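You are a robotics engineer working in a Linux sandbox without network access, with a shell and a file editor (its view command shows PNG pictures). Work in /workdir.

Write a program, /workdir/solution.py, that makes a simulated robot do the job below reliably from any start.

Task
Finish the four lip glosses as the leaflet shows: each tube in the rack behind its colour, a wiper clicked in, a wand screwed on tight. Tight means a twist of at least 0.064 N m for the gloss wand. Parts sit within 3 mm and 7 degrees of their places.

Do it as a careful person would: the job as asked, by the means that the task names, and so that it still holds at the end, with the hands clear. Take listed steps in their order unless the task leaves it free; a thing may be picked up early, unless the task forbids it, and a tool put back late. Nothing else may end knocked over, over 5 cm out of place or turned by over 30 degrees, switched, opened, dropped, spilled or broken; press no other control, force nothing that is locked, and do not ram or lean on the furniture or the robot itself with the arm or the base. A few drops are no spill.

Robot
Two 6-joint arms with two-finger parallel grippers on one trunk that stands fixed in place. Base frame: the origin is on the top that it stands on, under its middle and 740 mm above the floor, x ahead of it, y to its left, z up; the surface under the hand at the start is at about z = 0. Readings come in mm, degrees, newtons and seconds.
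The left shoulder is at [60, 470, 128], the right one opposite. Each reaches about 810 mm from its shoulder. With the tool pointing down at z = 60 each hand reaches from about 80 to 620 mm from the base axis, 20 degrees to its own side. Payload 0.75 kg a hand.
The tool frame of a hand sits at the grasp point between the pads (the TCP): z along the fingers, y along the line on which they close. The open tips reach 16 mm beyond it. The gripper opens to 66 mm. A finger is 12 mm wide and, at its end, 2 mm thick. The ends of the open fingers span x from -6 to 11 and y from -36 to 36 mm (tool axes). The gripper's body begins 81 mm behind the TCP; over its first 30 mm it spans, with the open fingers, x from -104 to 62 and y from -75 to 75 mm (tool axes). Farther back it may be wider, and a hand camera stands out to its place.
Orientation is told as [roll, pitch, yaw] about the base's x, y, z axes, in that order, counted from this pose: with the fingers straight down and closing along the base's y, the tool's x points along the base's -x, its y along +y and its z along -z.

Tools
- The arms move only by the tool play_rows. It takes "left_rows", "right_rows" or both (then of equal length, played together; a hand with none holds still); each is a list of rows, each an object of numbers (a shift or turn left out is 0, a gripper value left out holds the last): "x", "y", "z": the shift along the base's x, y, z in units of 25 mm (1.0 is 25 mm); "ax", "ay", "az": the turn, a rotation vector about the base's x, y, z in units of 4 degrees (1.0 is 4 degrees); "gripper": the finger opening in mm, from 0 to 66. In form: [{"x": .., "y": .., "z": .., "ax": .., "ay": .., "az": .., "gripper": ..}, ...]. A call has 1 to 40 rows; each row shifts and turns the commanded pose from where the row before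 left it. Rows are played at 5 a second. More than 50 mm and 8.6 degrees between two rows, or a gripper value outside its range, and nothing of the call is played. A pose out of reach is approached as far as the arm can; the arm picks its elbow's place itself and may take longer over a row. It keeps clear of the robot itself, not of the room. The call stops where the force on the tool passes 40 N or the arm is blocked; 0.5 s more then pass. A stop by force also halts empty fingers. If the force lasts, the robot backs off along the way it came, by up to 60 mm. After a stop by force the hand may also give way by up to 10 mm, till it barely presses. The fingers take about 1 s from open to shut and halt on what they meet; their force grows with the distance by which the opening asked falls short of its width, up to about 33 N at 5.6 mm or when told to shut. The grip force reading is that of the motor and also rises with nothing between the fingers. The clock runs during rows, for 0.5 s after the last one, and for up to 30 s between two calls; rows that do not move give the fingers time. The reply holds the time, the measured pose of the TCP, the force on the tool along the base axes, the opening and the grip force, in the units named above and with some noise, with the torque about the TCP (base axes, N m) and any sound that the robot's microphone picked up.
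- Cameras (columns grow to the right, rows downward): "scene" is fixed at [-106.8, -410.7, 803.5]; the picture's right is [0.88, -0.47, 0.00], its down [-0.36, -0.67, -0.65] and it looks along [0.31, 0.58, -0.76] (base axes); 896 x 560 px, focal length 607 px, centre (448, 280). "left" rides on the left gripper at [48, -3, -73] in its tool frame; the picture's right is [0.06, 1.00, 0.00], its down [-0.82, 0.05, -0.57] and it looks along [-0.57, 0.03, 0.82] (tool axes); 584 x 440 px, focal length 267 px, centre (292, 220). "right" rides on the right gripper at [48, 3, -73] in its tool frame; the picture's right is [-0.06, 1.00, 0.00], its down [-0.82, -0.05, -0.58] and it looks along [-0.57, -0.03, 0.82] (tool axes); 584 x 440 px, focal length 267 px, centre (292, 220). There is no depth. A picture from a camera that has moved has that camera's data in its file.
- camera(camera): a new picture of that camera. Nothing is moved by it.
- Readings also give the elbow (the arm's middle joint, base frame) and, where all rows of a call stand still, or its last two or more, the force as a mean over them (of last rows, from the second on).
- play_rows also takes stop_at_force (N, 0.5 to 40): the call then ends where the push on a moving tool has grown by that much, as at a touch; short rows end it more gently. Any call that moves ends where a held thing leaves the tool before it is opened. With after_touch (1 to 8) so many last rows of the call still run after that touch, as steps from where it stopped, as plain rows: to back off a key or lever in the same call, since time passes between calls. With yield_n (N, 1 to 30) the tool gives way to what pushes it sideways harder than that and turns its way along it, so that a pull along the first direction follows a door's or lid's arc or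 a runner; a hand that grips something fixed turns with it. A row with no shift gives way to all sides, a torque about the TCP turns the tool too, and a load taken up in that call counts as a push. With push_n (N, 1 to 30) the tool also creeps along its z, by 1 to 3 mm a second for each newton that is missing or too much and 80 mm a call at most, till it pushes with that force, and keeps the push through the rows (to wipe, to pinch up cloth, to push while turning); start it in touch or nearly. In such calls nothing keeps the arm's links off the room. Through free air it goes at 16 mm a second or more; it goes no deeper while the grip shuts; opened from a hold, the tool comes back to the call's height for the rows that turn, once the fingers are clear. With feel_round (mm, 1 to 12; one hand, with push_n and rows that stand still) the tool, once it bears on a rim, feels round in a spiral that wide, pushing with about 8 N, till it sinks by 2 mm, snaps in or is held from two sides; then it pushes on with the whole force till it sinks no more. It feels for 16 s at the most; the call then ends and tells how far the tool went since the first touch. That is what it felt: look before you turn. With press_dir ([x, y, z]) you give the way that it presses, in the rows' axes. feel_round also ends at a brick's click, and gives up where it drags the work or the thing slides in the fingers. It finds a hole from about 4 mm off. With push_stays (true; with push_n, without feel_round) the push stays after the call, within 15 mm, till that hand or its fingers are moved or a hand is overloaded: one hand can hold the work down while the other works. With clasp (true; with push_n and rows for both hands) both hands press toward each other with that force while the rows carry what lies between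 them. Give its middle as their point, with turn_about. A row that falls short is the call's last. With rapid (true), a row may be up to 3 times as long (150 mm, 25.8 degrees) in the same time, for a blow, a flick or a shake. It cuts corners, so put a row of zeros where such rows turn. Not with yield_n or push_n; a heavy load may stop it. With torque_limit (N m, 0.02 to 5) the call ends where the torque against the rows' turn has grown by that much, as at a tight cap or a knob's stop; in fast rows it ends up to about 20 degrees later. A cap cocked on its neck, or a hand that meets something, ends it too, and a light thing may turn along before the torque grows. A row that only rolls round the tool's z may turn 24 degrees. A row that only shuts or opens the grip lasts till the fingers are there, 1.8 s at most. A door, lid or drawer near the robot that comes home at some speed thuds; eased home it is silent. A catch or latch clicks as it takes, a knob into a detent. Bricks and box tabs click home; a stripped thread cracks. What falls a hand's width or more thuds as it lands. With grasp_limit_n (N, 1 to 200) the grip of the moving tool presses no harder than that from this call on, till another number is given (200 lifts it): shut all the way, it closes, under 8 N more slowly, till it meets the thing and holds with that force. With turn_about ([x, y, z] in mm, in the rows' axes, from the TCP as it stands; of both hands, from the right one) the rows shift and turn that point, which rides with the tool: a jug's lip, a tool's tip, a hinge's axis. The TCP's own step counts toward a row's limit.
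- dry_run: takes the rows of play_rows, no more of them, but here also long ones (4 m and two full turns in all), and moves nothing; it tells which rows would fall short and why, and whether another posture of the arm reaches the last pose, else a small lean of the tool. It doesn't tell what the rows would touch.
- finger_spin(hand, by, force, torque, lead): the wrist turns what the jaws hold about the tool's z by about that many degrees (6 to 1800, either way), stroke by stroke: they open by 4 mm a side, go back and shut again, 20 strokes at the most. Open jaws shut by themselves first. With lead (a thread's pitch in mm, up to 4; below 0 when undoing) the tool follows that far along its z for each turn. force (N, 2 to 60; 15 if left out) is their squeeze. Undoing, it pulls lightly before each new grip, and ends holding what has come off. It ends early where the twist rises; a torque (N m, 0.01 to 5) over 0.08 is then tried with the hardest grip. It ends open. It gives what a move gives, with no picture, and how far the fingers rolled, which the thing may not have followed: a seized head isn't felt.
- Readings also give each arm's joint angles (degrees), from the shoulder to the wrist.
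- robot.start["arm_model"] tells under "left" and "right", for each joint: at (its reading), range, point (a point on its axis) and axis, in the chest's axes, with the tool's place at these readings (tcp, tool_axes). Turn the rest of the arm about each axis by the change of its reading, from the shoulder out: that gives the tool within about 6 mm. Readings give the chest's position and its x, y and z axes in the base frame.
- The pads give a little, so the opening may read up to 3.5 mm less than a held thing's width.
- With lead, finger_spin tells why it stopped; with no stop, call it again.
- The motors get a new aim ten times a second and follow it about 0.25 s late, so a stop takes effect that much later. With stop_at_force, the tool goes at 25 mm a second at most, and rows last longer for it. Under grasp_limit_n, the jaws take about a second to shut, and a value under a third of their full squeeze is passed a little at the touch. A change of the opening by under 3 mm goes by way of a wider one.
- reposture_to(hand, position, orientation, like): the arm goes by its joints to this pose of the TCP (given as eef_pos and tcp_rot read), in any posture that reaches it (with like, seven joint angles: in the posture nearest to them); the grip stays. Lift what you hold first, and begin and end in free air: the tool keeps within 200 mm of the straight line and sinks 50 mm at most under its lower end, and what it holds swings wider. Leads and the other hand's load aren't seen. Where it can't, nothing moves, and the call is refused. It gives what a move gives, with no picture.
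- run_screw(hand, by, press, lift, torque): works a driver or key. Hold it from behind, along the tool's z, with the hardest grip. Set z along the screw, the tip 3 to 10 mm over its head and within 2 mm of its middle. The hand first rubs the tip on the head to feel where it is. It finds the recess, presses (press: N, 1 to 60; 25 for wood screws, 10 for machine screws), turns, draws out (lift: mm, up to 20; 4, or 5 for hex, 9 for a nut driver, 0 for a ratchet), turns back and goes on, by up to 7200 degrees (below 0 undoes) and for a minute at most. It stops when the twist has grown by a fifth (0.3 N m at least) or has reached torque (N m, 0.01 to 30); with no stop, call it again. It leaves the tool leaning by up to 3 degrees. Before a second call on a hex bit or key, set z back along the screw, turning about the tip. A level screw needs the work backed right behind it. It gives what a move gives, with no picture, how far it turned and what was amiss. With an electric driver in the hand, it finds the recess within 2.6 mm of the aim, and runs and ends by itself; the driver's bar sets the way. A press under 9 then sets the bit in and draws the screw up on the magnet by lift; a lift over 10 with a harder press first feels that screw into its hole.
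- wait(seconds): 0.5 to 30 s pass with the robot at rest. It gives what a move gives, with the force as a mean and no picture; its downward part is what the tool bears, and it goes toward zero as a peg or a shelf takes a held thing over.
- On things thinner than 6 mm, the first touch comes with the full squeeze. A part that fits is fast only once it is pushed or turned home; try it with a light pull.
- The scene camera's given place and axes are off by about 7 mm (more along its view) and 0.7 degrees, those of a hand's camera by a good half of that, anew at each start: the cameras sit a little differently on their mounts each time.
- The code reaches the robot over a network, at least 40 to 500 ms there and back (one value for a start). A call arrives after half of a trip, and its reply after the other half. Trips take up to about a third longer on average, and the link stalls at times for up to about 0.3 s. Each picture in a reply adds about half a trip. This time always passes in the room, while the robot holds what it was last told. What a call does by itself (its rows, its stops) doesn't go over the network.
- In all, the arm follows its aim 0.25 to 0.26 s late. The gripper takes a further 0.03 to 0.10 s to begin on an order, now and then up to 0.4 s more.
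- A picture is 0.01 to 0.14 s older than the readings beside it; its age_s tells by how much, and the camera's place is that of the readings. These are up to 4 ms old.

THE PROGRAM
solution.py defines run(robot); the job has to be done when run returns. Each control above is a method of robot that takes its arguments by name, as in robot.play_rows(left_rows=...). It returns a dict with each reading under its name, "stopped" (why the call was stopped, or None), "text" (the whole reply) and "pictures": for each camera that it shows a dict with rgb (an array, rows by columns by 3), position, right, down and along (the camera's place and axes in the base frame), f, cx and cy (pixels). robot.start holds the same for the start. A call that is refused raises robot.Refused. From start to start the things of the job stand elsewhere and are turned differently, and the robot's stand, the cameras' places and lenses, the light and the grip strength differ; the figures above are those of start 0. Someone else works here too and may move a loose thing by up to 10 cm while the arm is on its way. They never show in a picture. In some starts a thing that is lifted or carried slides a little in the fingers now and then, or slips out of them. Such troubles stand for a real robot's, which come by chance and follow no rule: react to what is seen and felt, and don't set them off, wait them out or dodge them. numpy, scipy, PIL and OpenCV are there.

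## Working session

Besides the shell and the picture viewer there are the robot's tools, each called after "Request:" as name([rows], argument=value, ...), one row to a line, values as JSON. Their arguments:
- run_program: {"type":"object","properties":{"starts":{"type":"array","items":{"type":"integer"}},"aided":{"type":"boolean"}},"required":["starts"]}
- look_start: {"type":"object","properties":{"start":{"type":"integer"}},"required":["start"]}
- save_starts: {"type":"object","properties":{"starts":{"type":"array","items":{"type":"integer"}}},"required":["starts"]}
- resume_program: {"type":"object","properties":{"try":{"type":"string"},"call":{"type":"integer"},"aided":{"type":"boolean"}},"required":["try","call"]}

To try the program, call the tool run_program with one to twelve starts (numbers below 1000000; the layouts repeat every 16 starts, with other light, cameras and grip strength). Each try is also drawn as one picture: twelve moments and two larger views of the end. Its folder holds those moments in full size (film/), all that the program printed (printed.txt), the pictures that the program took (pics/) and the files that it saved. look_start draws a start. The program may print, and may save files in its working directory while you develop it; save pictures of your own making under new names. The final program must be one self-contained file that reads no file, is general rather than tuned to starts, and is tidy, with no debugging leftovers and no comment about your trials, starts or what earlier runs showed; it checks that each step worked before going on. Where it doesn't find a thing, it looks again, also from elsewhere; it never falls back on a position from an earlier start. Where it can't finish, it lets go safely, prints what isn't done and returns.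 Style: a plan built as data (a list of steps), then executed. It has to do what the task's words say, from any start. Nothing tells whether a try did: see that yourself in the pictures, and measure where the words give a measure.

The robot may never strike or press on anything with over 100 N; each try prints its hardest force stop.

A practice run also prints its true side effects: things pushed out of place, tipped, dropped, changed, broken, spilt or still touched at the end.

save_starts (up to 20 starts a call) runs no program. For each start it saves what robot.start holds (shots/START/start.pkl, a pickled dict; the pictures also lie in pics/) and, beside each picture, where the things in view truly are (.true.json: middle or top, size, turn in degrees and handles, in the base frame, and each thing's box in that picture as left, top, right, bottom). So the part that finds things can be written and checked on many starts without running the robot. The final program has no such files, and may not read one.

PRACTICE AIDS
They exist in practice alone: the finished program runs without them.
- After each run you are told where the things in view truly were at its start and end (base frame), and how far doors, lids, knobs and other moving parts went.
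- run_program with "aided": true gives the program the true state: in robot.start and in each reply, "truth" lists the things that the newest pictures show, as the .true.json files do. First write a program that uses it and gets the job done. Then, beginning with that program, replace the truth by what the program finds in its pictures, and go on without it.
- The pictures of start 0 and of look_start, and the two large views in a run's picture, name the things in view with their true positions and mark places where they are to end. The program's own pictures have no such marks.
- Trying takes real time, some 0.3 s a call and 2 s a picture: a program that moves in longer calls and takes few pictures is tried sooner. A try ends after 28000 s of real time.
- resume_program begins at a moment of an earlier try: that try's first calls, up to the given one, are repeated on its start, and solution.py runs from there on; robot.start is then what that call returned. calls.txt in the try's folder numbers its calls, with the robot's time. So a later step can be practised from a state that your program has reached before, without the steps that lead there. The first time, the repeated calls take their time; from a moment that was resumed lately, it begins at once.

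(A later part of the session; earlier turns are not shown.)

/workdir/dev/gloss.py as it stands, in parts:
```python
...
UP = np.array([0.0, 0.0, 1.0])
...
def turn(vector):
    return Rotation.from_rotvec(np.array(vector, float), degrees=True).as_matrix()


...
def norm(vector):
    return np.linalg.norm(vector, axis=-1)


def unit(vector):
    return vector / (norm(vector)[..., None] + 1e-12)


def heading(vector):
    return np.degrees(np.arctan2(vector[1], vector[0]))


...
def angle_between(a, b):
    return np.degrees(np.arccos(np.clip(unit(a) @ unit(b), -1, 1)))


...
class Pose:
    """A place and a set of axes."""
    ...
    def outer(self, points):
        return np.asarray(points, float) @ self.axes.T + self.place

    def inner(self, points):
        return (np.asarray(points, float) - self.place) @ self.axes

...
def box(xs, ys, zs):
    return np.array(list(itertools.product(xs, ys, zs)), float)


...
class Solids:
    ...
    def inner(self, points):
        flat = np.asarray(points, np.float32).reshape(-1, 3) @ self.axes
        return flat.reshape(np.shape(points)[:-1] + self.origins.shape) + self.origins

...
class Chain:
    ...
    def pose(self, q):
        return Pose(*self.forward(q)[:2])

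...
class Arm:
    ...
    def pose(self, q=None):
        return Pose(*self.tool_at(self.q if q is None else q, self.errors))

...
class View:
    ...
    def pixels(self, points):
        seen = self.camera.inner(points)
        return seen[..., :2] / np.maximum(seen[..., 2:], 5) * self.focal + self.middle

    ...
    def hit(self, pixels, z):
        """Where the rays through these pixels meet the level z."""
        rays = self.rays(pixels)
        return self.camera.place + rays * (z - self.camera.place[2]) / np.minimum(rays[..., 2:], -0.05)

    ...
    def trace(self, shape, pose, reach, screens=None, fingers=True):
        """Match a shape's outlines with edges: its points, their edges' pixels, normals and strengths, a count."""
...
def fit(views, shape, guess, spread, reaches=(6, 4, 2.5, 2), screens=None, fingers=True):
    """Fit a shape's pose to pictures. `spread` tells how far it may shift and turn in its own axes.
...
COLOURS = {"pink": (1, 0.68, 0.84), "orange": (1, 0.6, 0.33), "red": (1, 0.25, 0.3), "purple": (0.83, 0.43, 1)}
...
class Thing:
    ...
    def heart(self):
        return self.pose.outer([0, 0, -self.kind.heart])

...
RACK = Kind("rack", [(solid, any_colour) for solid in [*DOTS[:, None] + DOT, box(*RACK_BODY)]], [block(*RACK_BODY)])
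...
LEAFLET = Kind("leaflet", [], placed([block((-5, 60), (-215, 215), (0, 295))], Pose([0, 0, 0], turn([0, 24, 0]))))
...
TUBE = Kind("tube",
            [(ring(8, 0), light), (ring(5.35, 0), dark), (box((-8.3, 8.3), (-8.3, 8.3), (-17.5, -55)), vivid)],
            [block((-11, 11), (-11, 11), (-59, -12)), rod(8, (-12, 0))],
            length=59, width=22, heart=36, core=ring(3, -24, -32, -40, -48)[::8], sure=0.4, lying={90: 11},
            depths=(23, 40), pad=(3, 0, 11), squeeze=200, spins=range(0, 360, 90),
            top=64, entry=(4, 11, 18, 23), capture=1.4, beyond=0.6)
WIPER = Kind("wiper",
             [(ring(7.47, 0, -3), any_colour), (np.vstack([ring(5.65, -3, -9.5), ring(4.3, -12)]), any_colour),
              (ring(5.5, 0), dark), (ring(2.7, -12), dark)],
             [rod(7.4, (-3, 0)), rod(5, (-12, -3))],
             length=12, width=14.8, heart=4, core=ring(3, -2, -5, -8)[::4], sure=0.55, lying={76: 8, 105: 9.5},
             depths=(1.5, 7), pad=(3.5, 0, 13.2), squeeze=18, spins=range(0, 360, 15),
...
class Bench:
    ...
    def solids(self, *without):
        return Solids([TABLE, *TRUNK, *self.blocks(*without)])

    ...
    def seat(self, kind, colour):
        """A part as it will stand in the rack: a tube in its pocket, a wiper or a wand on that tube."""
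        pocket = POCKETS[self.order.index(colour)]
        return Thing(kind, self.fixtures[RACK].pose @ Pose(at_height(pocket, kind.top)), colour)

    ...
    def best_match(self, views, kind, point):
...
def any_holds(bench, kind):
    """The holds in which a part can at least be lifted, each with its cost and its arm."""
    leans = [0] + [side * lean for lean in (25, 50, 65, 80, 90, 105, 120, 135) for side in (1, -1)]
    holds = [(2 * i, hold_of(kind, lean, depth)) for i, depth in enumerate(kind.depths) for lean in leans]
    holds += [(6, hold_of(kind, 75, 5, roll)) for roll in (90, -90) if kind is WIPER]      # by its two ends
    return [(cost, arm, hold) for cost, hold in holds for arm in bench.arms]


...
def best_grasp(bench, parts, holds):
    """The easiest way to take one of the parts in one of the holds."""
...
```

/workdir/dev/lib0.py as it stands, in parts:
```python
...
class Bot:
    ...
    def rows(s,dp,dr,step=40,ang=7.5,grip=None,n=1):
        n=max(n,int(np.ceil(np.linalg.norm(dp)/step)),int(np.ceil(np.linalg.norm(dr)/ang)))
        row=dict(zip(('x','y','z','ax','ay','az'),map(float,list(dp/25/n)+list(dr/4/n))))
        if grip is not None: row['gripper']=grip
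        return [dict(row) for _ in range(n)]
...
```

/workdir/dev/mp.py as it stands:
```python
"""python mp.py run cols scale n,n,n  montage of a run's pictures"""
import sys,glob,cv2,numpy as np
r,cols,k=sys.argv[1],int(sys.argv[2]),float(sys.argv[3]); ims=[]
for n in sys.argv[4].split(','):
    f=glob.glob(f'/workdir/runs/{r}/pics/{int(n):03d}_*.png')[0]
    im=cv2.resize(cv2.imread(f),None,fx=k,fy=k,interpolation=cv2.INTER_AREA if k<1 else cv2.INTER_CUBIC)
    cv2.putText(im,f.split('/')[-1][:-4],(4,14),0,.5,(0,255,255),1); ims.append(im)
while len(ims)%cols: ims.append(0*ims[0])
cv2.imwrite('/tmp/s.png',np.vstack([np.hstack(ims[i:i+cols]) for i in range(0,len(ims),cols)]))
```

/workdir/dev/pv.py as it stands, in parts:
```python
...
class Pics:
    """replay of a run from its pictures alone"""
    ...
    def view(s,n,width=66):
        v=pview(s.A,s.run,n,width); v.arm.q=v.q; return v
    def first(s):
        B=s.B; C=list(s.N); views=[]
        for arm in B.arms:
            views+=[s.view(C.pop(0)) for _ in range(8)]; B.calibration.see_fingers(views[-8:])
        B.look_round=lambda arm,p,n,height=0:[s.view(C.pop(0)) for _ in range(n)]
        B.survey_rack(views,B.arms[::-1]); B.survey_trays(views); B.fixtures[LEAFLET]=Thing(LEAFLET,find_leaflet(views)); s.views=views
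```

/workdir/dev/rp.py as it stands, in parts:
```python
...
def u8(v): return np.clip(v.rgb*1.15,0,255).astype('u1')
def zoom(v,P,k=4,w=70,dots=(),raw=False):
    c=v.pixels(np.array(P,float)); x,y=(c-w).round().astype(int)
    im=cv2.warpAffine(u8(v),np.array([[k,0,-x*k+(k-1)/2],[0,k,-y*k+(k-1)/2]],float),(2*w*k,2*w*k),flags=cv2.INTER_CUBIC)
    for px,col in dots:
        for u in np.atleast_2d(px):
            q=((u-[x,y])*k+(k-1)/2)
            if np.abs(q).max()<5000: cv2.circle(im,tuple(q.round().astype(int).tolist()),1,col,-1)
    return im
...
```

View /tmp/s1.png

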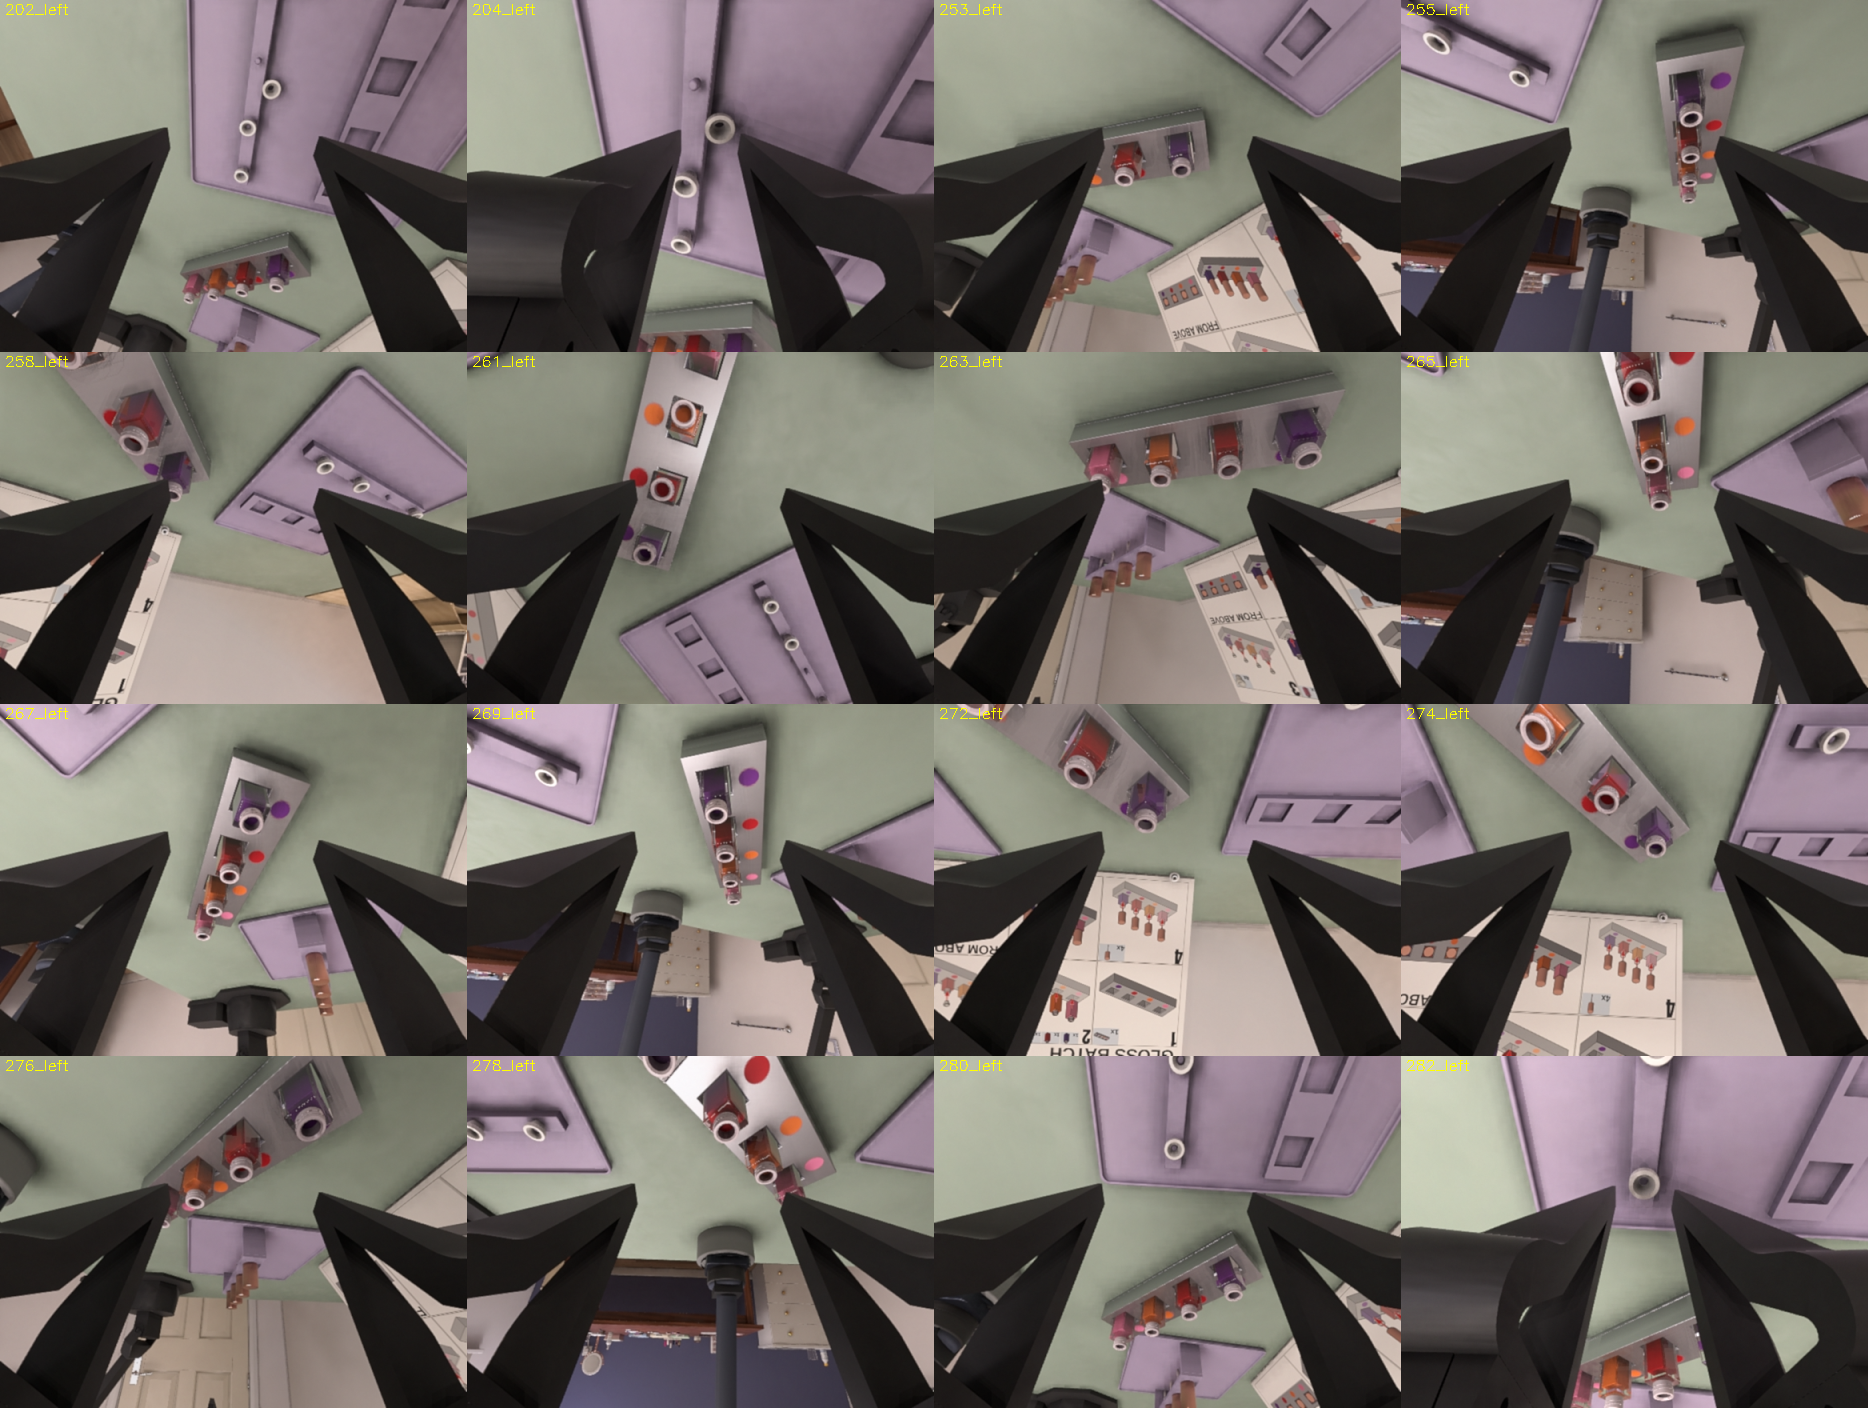

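View /tmp/s2.png

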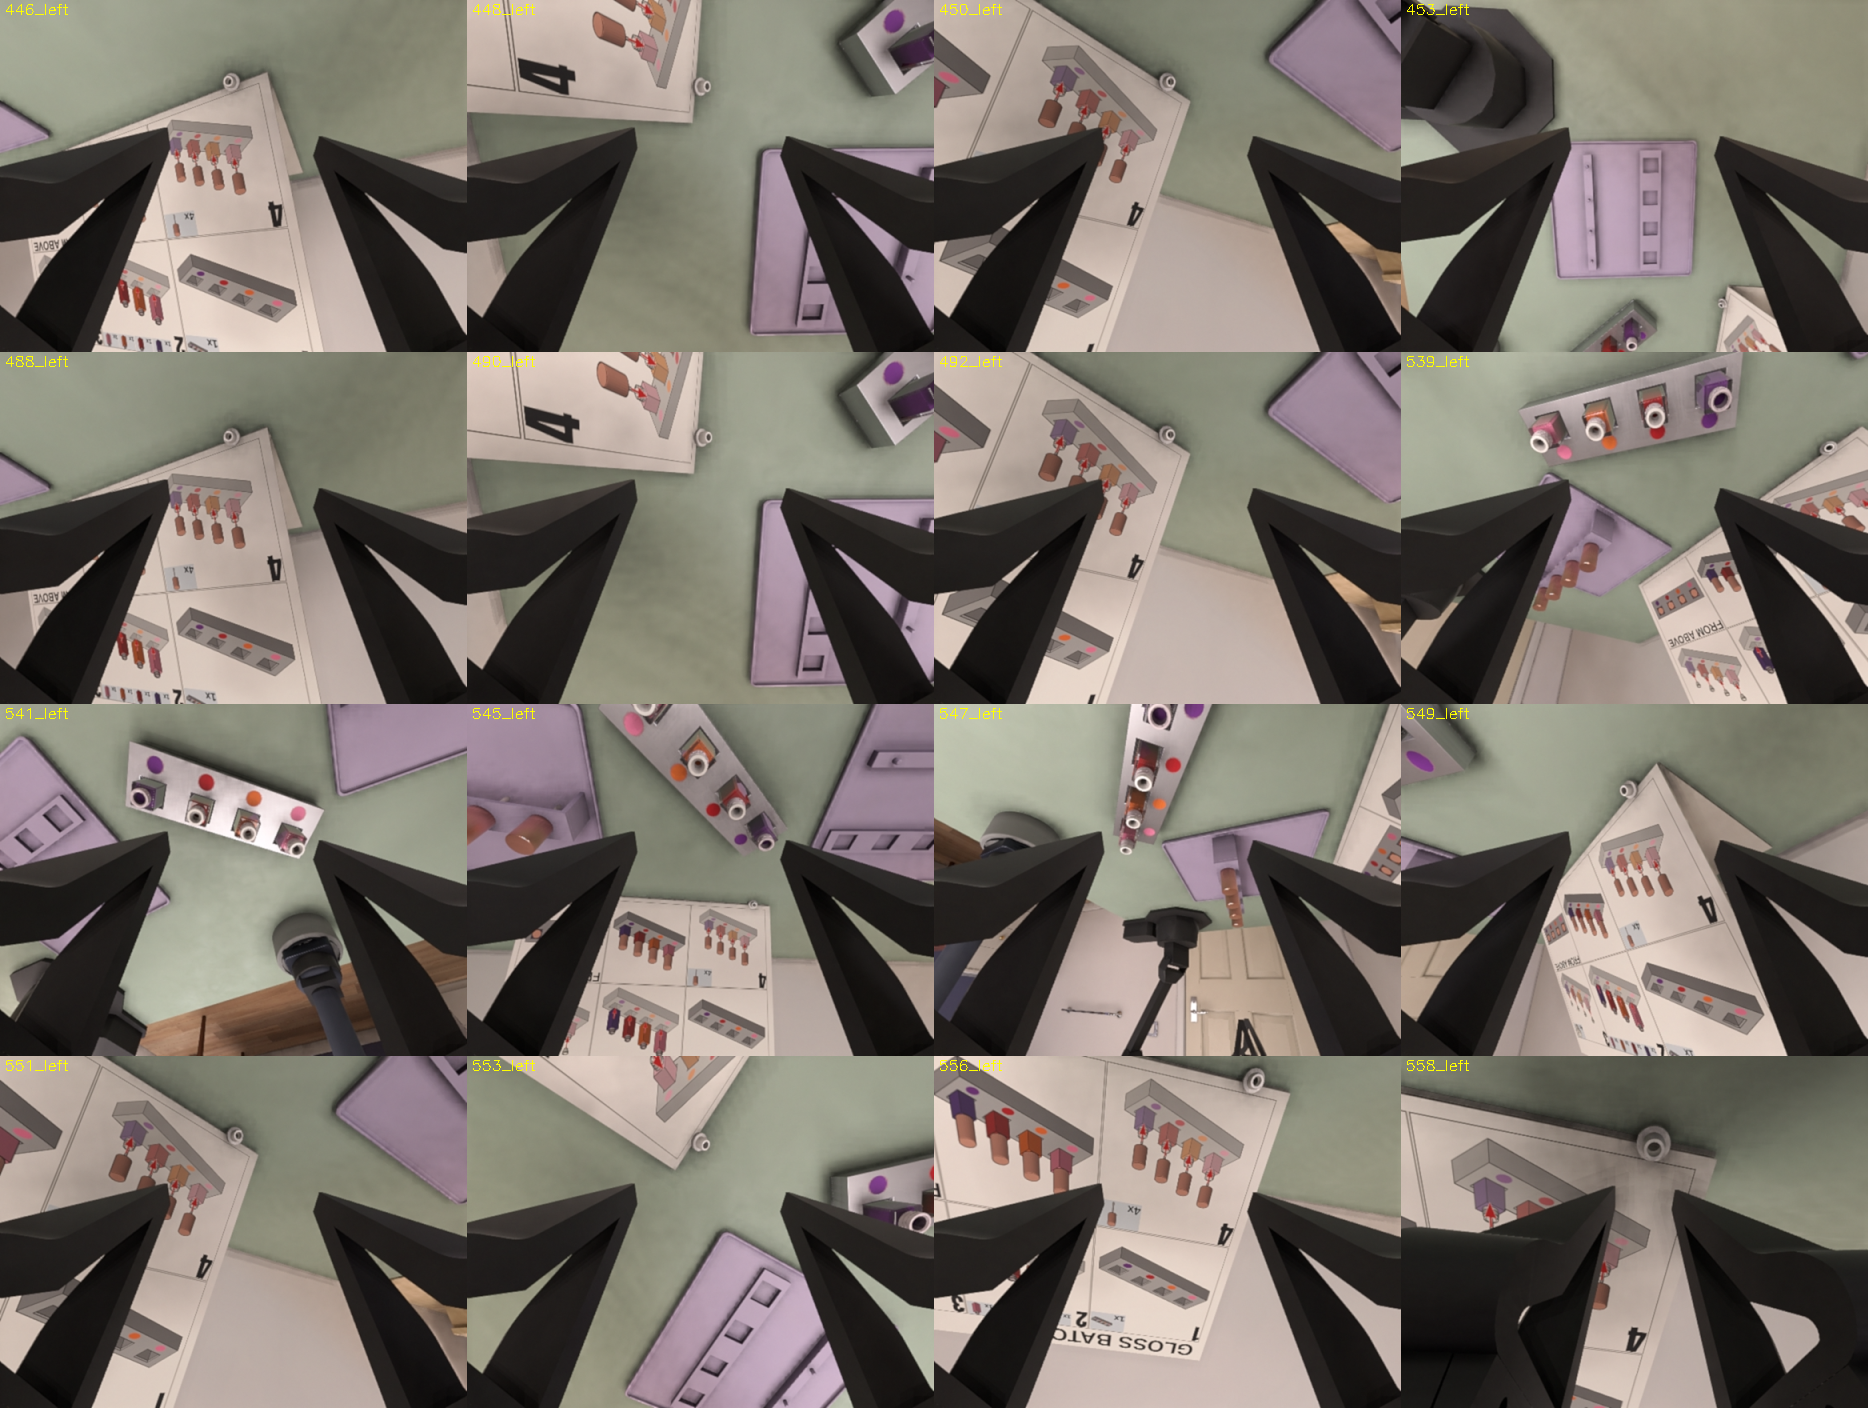

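View /tmp/s3.png

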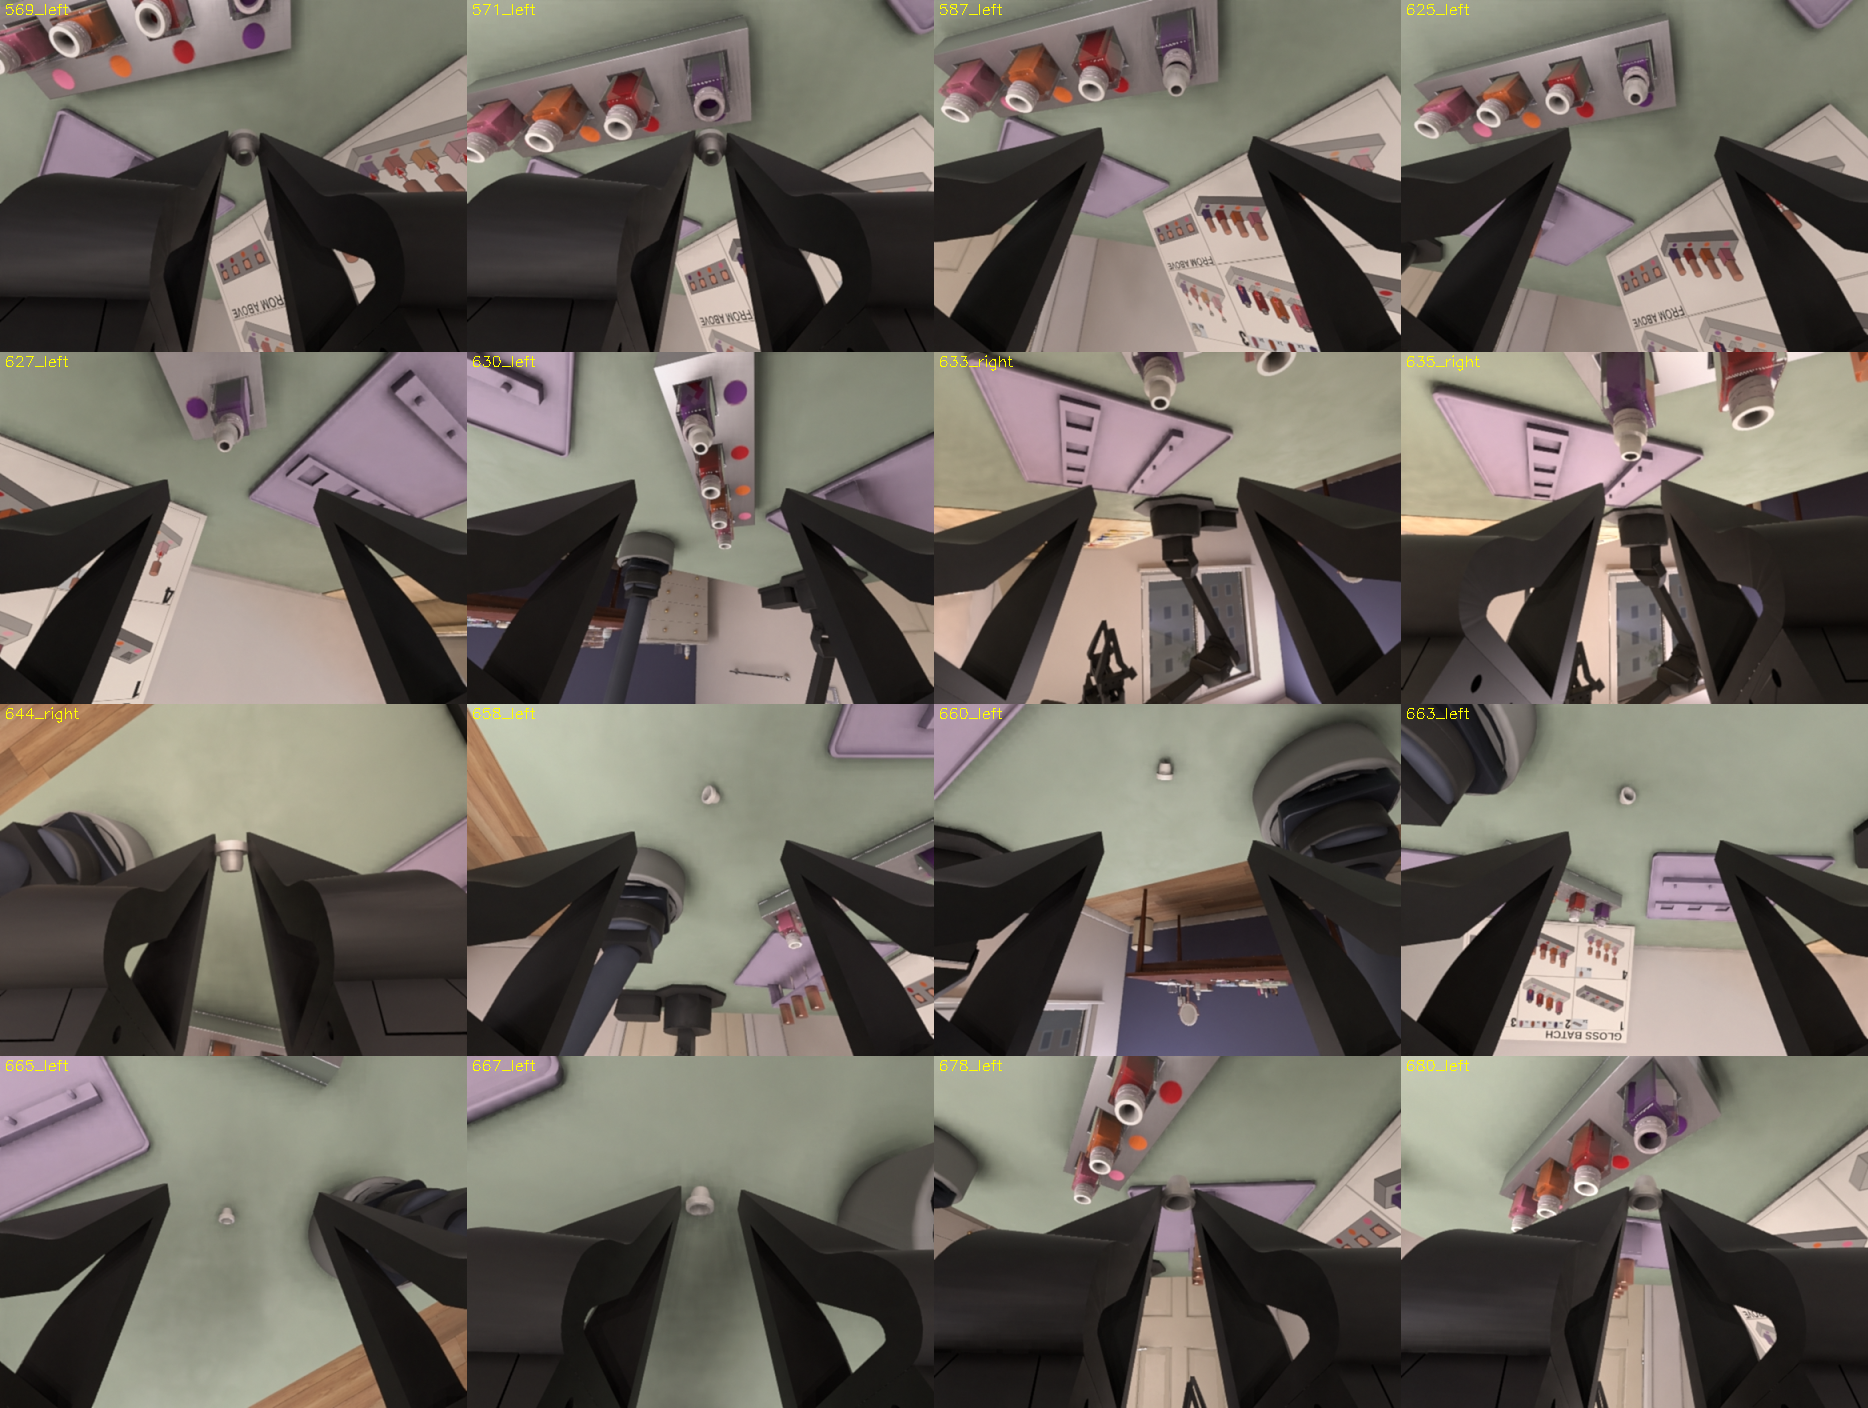

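```bash
cd /workdir/dev; export OMP_NUM_THREADS=1; cat > t87.py <<'EOF'
from pv import *
import time
P=Pics('028_start172'); P.first(); B=P.B; arm=P.A['left']
L=B.fixtures[LEAFLET]; print('leaflet',L.pose.place,heading(L.pose.axes[:,0]),'rack',B.fixtures[RACK].pose.place)
for c in COLOURS:
    for k in (TUBE,)+((WIPER,) if c!='purple' else ()): B.mounted[k,c]=B.seat(k,c)
V=[P.view(n) for n in (446,448,450)]
pt=V[0].hit(np.array([231/.8,82/.8]),6); part,s=B.best_match(V,WIPER,pt); print(part.pose.place,part.pose.axis,s,'in leaflet frame',L.pose.inner(part.heart()))
part.stray=True; B.loose=[part]
g=best_grasp(B,[part],any_holds(B,WIPER)); print(g.cost)
for dx in (2,4,6,8):
    B.fixtures[LEAFLET]=Thing(LEAFLET,L.pose@Pose([dx,0,0])); g=best_grasp(B,[part],any_holds(B,WIPER)); print(dx,g.cost,g.hold and g.hold.axis,g.spin,g.opening)
face=L.pose@Pose([0,0,0],turn([0,24,0])); ims=[]
edge=np.vstack([box([0],np.linspace(-215,215,150),[0]),box([0],[-215,215],np.linspace(0,295,100))])
for v in V+[P.view(549)]:
    im=u8(v).copy()
    for u in v.pixels(face.outer(edge)):
        if np.abs(u).max()<3000: cv2.circle(im,tuple(u.round().astype(int).tolist()),1,(255,0,0),-1)
    ims.append(im)
cv2.imwrite('/tmp/s.png',np.vstack([np.hstack(ims[:2]),np.hstack(ims[2:])])[...,::-1])
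pickle.dump((B.fixtures,part,[a.errors for a in B.arms]),open('/tmp/t87.pkl','wb')) if 0 else 0
EOF
timeout 400 python t87.py
```

```text
leaflet [460.05 -65.91   0.  ] -3.0000000000000004 rack [244.98  13.77   0.  ]
[460.34 109.29   9.78] [-0.76  0.01  0.65] 0.8180080209347229 in leaflet frame [ -5.86 175.09   7.17]
9.96513192860055
2 6.114704660467114 [ 0.  0. -1.] 180 25.8
4 4.877120118027859 [ 0.42  0.   -0.91] 180 25.8
6 4.186670196146172 [ 0.42  0.   -0.91] 180 25.8
8 4.186670196146172 [ 0.42  0.   -0.91] 180 25.8
```

View /tmp/s.png

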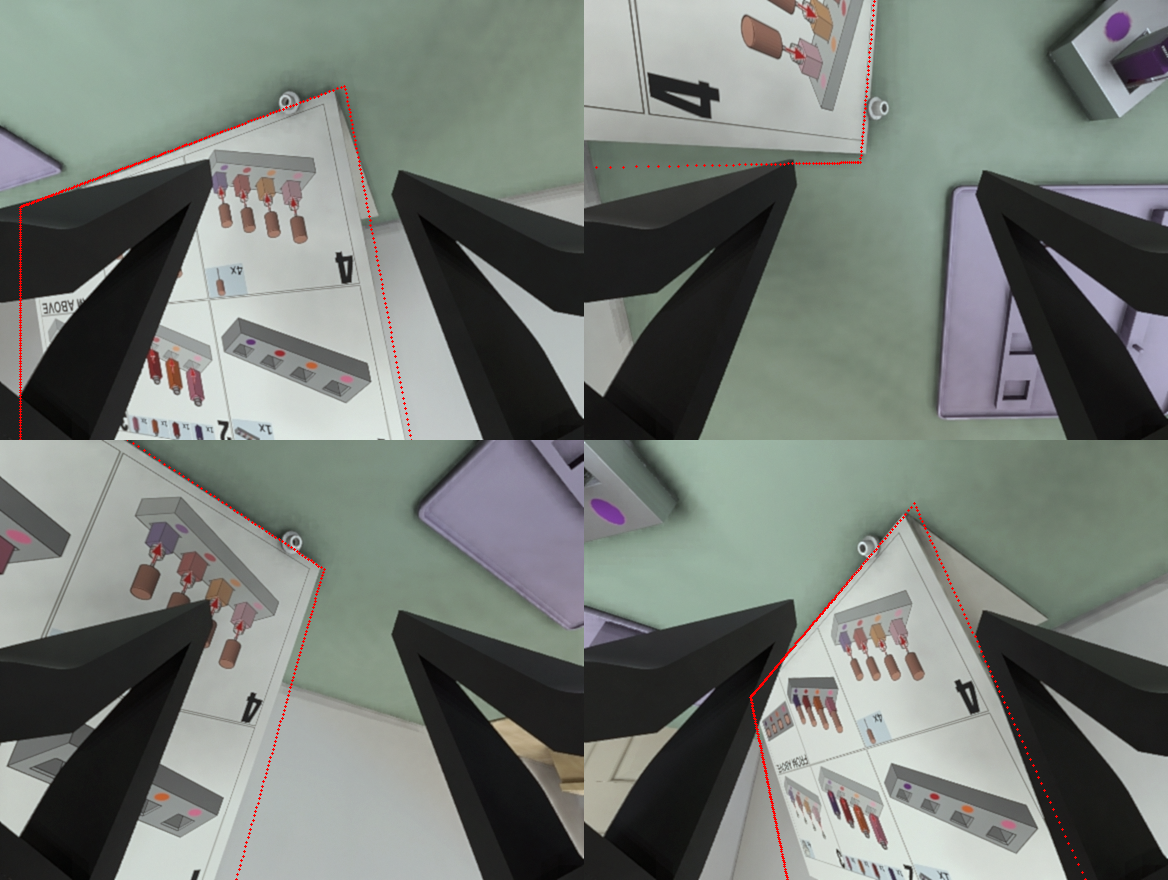

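```bash
cd /workdir/dev; export OMP_NUM_THREADS=1; cat > t88.py <<'EOF'
from pv import *
import time
P=Pics('028_start172'); P.first(); B=P.B; arm=P.A['left']
L=B.fixtures[LEAFLET]
for c in COLOURS:
    for k in (TUBE,)+((WIPER,) if c!='purple' else ()): B.mounted[k,c]=B.seat(k,c)
for ns in ((446,448,450),(488,490,492),(549,551,553)):
    V=[P.view(n) for n in ns]; pt=np.array([455,109,7.])
    for dx in (0,2,4,6,8):
        B.loose=[]; B.fixtures[LEAFLET]=Thing(LEAFLET,L.pose@Pose([dx,0,0]))
        part,s=B.best_match(V,WIPER,pt); part.stray=True; B.loose=[part]; c=[]
        for gx in (0,2,3,4):
            B.fixtures[LEAFLET]=Thing(LEAFLET,L.pose@Pose([gx,0,0])); c.append(best_grasp(B,[part],any_holds(B,WIPER)).cost)
        print(ns[0],dx,part.pose.place,part.pose.axis,'%.2f'%s,L.pose.inner(part.heart()),np.array(c),flush=True)
EOF
timeout 500 python t88.py
```

```text
446 0 [460.34 109.28  10.05] [-0.74  0.03  0.67] 0.82 [ -5.92 175.     7.36] [8.62 6.56 5.38 4.83]
446 2 [460.35 109.24   9.82] [-0.76  0.    0.65] 0.82 [ -5.82 175.07   7.24] [10.77  6.4   6.03  4.94]
446 4 [460.31 109.3    9.8 ] [-0.75  0.03  0.66] 0.81 [ -5.9  175.01   7.18] [8.91 5.92 5.3  4.46]
446 6 [459.85 109.29  11.06] [-0.56  0.04  0.83] 0.78 [ -7.13 174.9    7.75] [7.22 4.87 4.28 4.28]
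446 8 [459.85 109.29  11.06] [-0.56  0.04  0.83] 0.78 [ -7.13 174.9    7.75] [7.22 4.87 4.28 4.28]
488 0 [463.07 109.18   4.79] [ 0.67 -0.03 -0.74] 0.73 [ -8.84 174.97   7.75] [  inf   inf 85.45 85.45]
488 2 [463.07 109.18   4.79] [ 0.67 -0.03 -0.74] 0.73 [ -8.84 174.97   7.75] [  inf   inf 85.45 85.45]
488 4 [463.07 109.18   4.79] [ 0.67 -0.03 -0.74] 0.73 [ -8.84 174.97   7.75] [  inf   inf 85.45 85.45]
488 6 [463.07 109.18   4.79] [ 0.67 -0.03 -0.74] 0.73 [ -8.84 174.97   7.75] [  inf   inf 85.45 85.45]
488 8 [463.07 109.18   4.79] [ 0.67 -0.03 -0.74] 0.73 [ -8.84 174.97   7.75] [  inf   inf 85.45 85.45]
549 0 [460.07 109.2   10.73] [-0.62  0.07  0.78] 0.78 [ -6.67 174.7    7.59] [8.06 5.59 5.59 5.3 ]
549 2 [459.97 109.19  10.82] [-0.6   0.09  0.8 ] 0.77 [ -6.85 174.62   7.63] [8.91 5.58 5.17 5.17]
549 4 [459.91 109.19  10.94] [-0.57  0.1   0.82] 0.76 [ -7.02 174.55   7.68] [9.42 5.7  5.09 5.09]
549 6 [459.9  109.19  10.98] [-0.56  0.1   0.82] 0.76 [ -7.06 174.55   7.7 ] [9.37 5.66 5.   5.  ]
549 8 [459.9  109.19  10.98] [-0.56  0.1   0.82] 0.76 [ -7.06 174.55   7.7 ] [9.37 5.66 5.   5.  ]
```

```bash
cd /workdir/runs/028_start180; ls pics | grep png | sort -n | sed 's/.png//; s/_left/L/; s/_right/R/' | tr '\n' ' '; cat /workdir/dev/t80.py | head -30; ls /workdir/runs
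```

```text
000L 000R 000_scene 004L 006L 009L 011L 014L 016L 019L 021L 025R 028R 031R 033R 036R 038R 041R 043R 046R 048R 052L 055L 058L 062L 066R 069R 073R 077L 079L 092L 094L 108L 110L 112L 124L 126L 139L 142L 144L 153L 155L 168L 170L 172L 183L 185L 199L 202L 204L 210L 212L 224L 233L 248L 250L 252L 258L 261L 269L 281L 283L 292L 294L 305L 307L 316L 330L 343L 345L 355L 357L 363L 365L 378L 380L 394R 396R 400L 402L 404L 406L 409L 411L 413L 415L 418R 420R 422R 424R 427R 429R 431R 433R 435R 437R 440R 444R 446R 448R 452R 454R 470R 489L 491L 495L 498L 500L 508L 510L 525L 527L 529L 537L 539L 555L 558R 560R 569R 571R 591R 593R 595R 602R 604R 619R 635R 654R 658L 692L 724L 757L from sv import *
import re
for r in sys.argv[1:]:
    L=open(path(r)+'/trace.txt').read().split('\n'); S=[int(m[1]) for l in L if (m:=re.match(r' *(\d+) +\d+ +survey +-?\d',l))][:5]
    D=load(r); C=[i for i,(n,k,d) in enumerate(D['log']) if n=='camera']; only=set()
    for s in S: only|=set([i for i in C if i>=s][:24 if s==0 else 16])
    del D; _c.clear() if False else None
    import sv; sv._c.clear(); V,D=get(r,only); out=[]
    for i in sorted(only):
        v=V[i]; f=find_rack(v,list(COLOURS)); T=[t for t in v.truth if 'rack' in t['name']]
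        if not f: continue
        e=norm(f[0].place[:2]-T[0]['centre'][:2]) if T else 999; p,sc=fit([v],RACK.shape,f[0],[3,3,8,1,1,1.5])
        print(r[-3:],i,len(f[2]),'%.0f %.2f %.1f'%(e,sc,p.place[2]),flush=True)
    del V,D
002_start1
003_start0
004_start0
005_start3
005_start7
006_start3
006_start7
007_start3
008_start3
009_start15
010_start3
011_start3
011_start8
012_start0
012_start1
012_start11
012_start12
012_start14
012_start2
012_start4
012_start7
013_start11
013_start14
014_start11
014_start14
015_start11
016_start11
016_start27
016_start43
017_start11
017_start27
018_start15
018_start2
018_start4
018_start9
019_start48
019_start49
019_start51
019_start52
019_start53
019_start54
019_start55
019_start58
019_start59
019_start60
019_start61
019_start62
020_start65
020_start66
020_start67
020_start68
020_start69
020_start70
020_start71
020_start72
020_start74
020_start75
020_start77
020_start81
021_start73
021_start76
021_start78
021_start79
021_start82
021_start85
021_start86
021_start95
022_start100
022_start101
022_start102
022_start103
022_start104
022_start105
022_start106
022_start107
022_start96
022_start97
022_start98
022_start99
023_start100
024_start100
024_start116
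025_start108
025_start109
025_start110
025_start111
025_start112
025_start113
025_start114
025_start117
025_start119
025_start132
025_start135
025_start148
026_start160
026_start161
026_start162
026_start163
026_start164
026_start165
026_start166
026_start167
026_start168
026_start169
026_start170
026_start171
028_start172
028_start173
028_start174
028_start175
028_start176
028_start177
028_start178
028_start179
028_start180
028_start181
028_start182
028_start183
```

```bash
cd /workdir/dev; export OMP_NUM_THREADS=1; cat > t89.py <<'EOF'
from pv import *
P=Pics('028_start172'); P.first(); B=P.B
V=[P.view(n) for n in (446,448,450,549,553)]; scr=B.solids(); rows=[]
def axes(a):
    a=unit(np.array(a,float)); return turn(unit(np.cross(UP,a))*angle_between(UP,a))
for pl,ax in (([460.3,109.3,10],[-.74,.03,.67]),([463.07,109.18,4.79],[.67,-.03,-.74])):
    p,s=fit(V[:3],WIPER.shape,Pose(pl,axes(ax)),[4,4,4,12,12,0],(5,3,2),scr); print(p.place,p.axis,s); ims=[]
    for v in V:
        t=v.trace(WIPER.shape,p,2,scr); m=norm(v.pixels(p.outer(t[0]))-t[1]); print('  ',t[4],len(m),(t[3]*np.exp(-m**2/1.5)).sum().round(1))
        ims.append(zoom(v,[457,109,7],9,19,[(v.pixels(p.outer(t[0])),(0,0,255)),(t[1],(255,0,0))]))
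    rows.append(np.hstack(ims))
cv2.imwrite('/tmp/s1.png',np.vstack(rows)[...,::-1])
EOF
timeout 300 python t89.py; python mp.py 028_start180 4 0.8 077,073,394,396,444,446,448,452
```

```text
[460.37 109.26   8.02] [-0.76  0.01  0.64] 0.8177648008244769
   36 35 32.2
   32 32 23.7
   36 35 29.7
   35 31 23.6
   35 31 22.6
[463.12 108.92   4.85] [ 0.68 -0.04 -0.74] 0.854477829992222
   33 33 30.8
   42 42 36.1
   37 37 28.7
   42 42 31.2
   43 43 37.5
```

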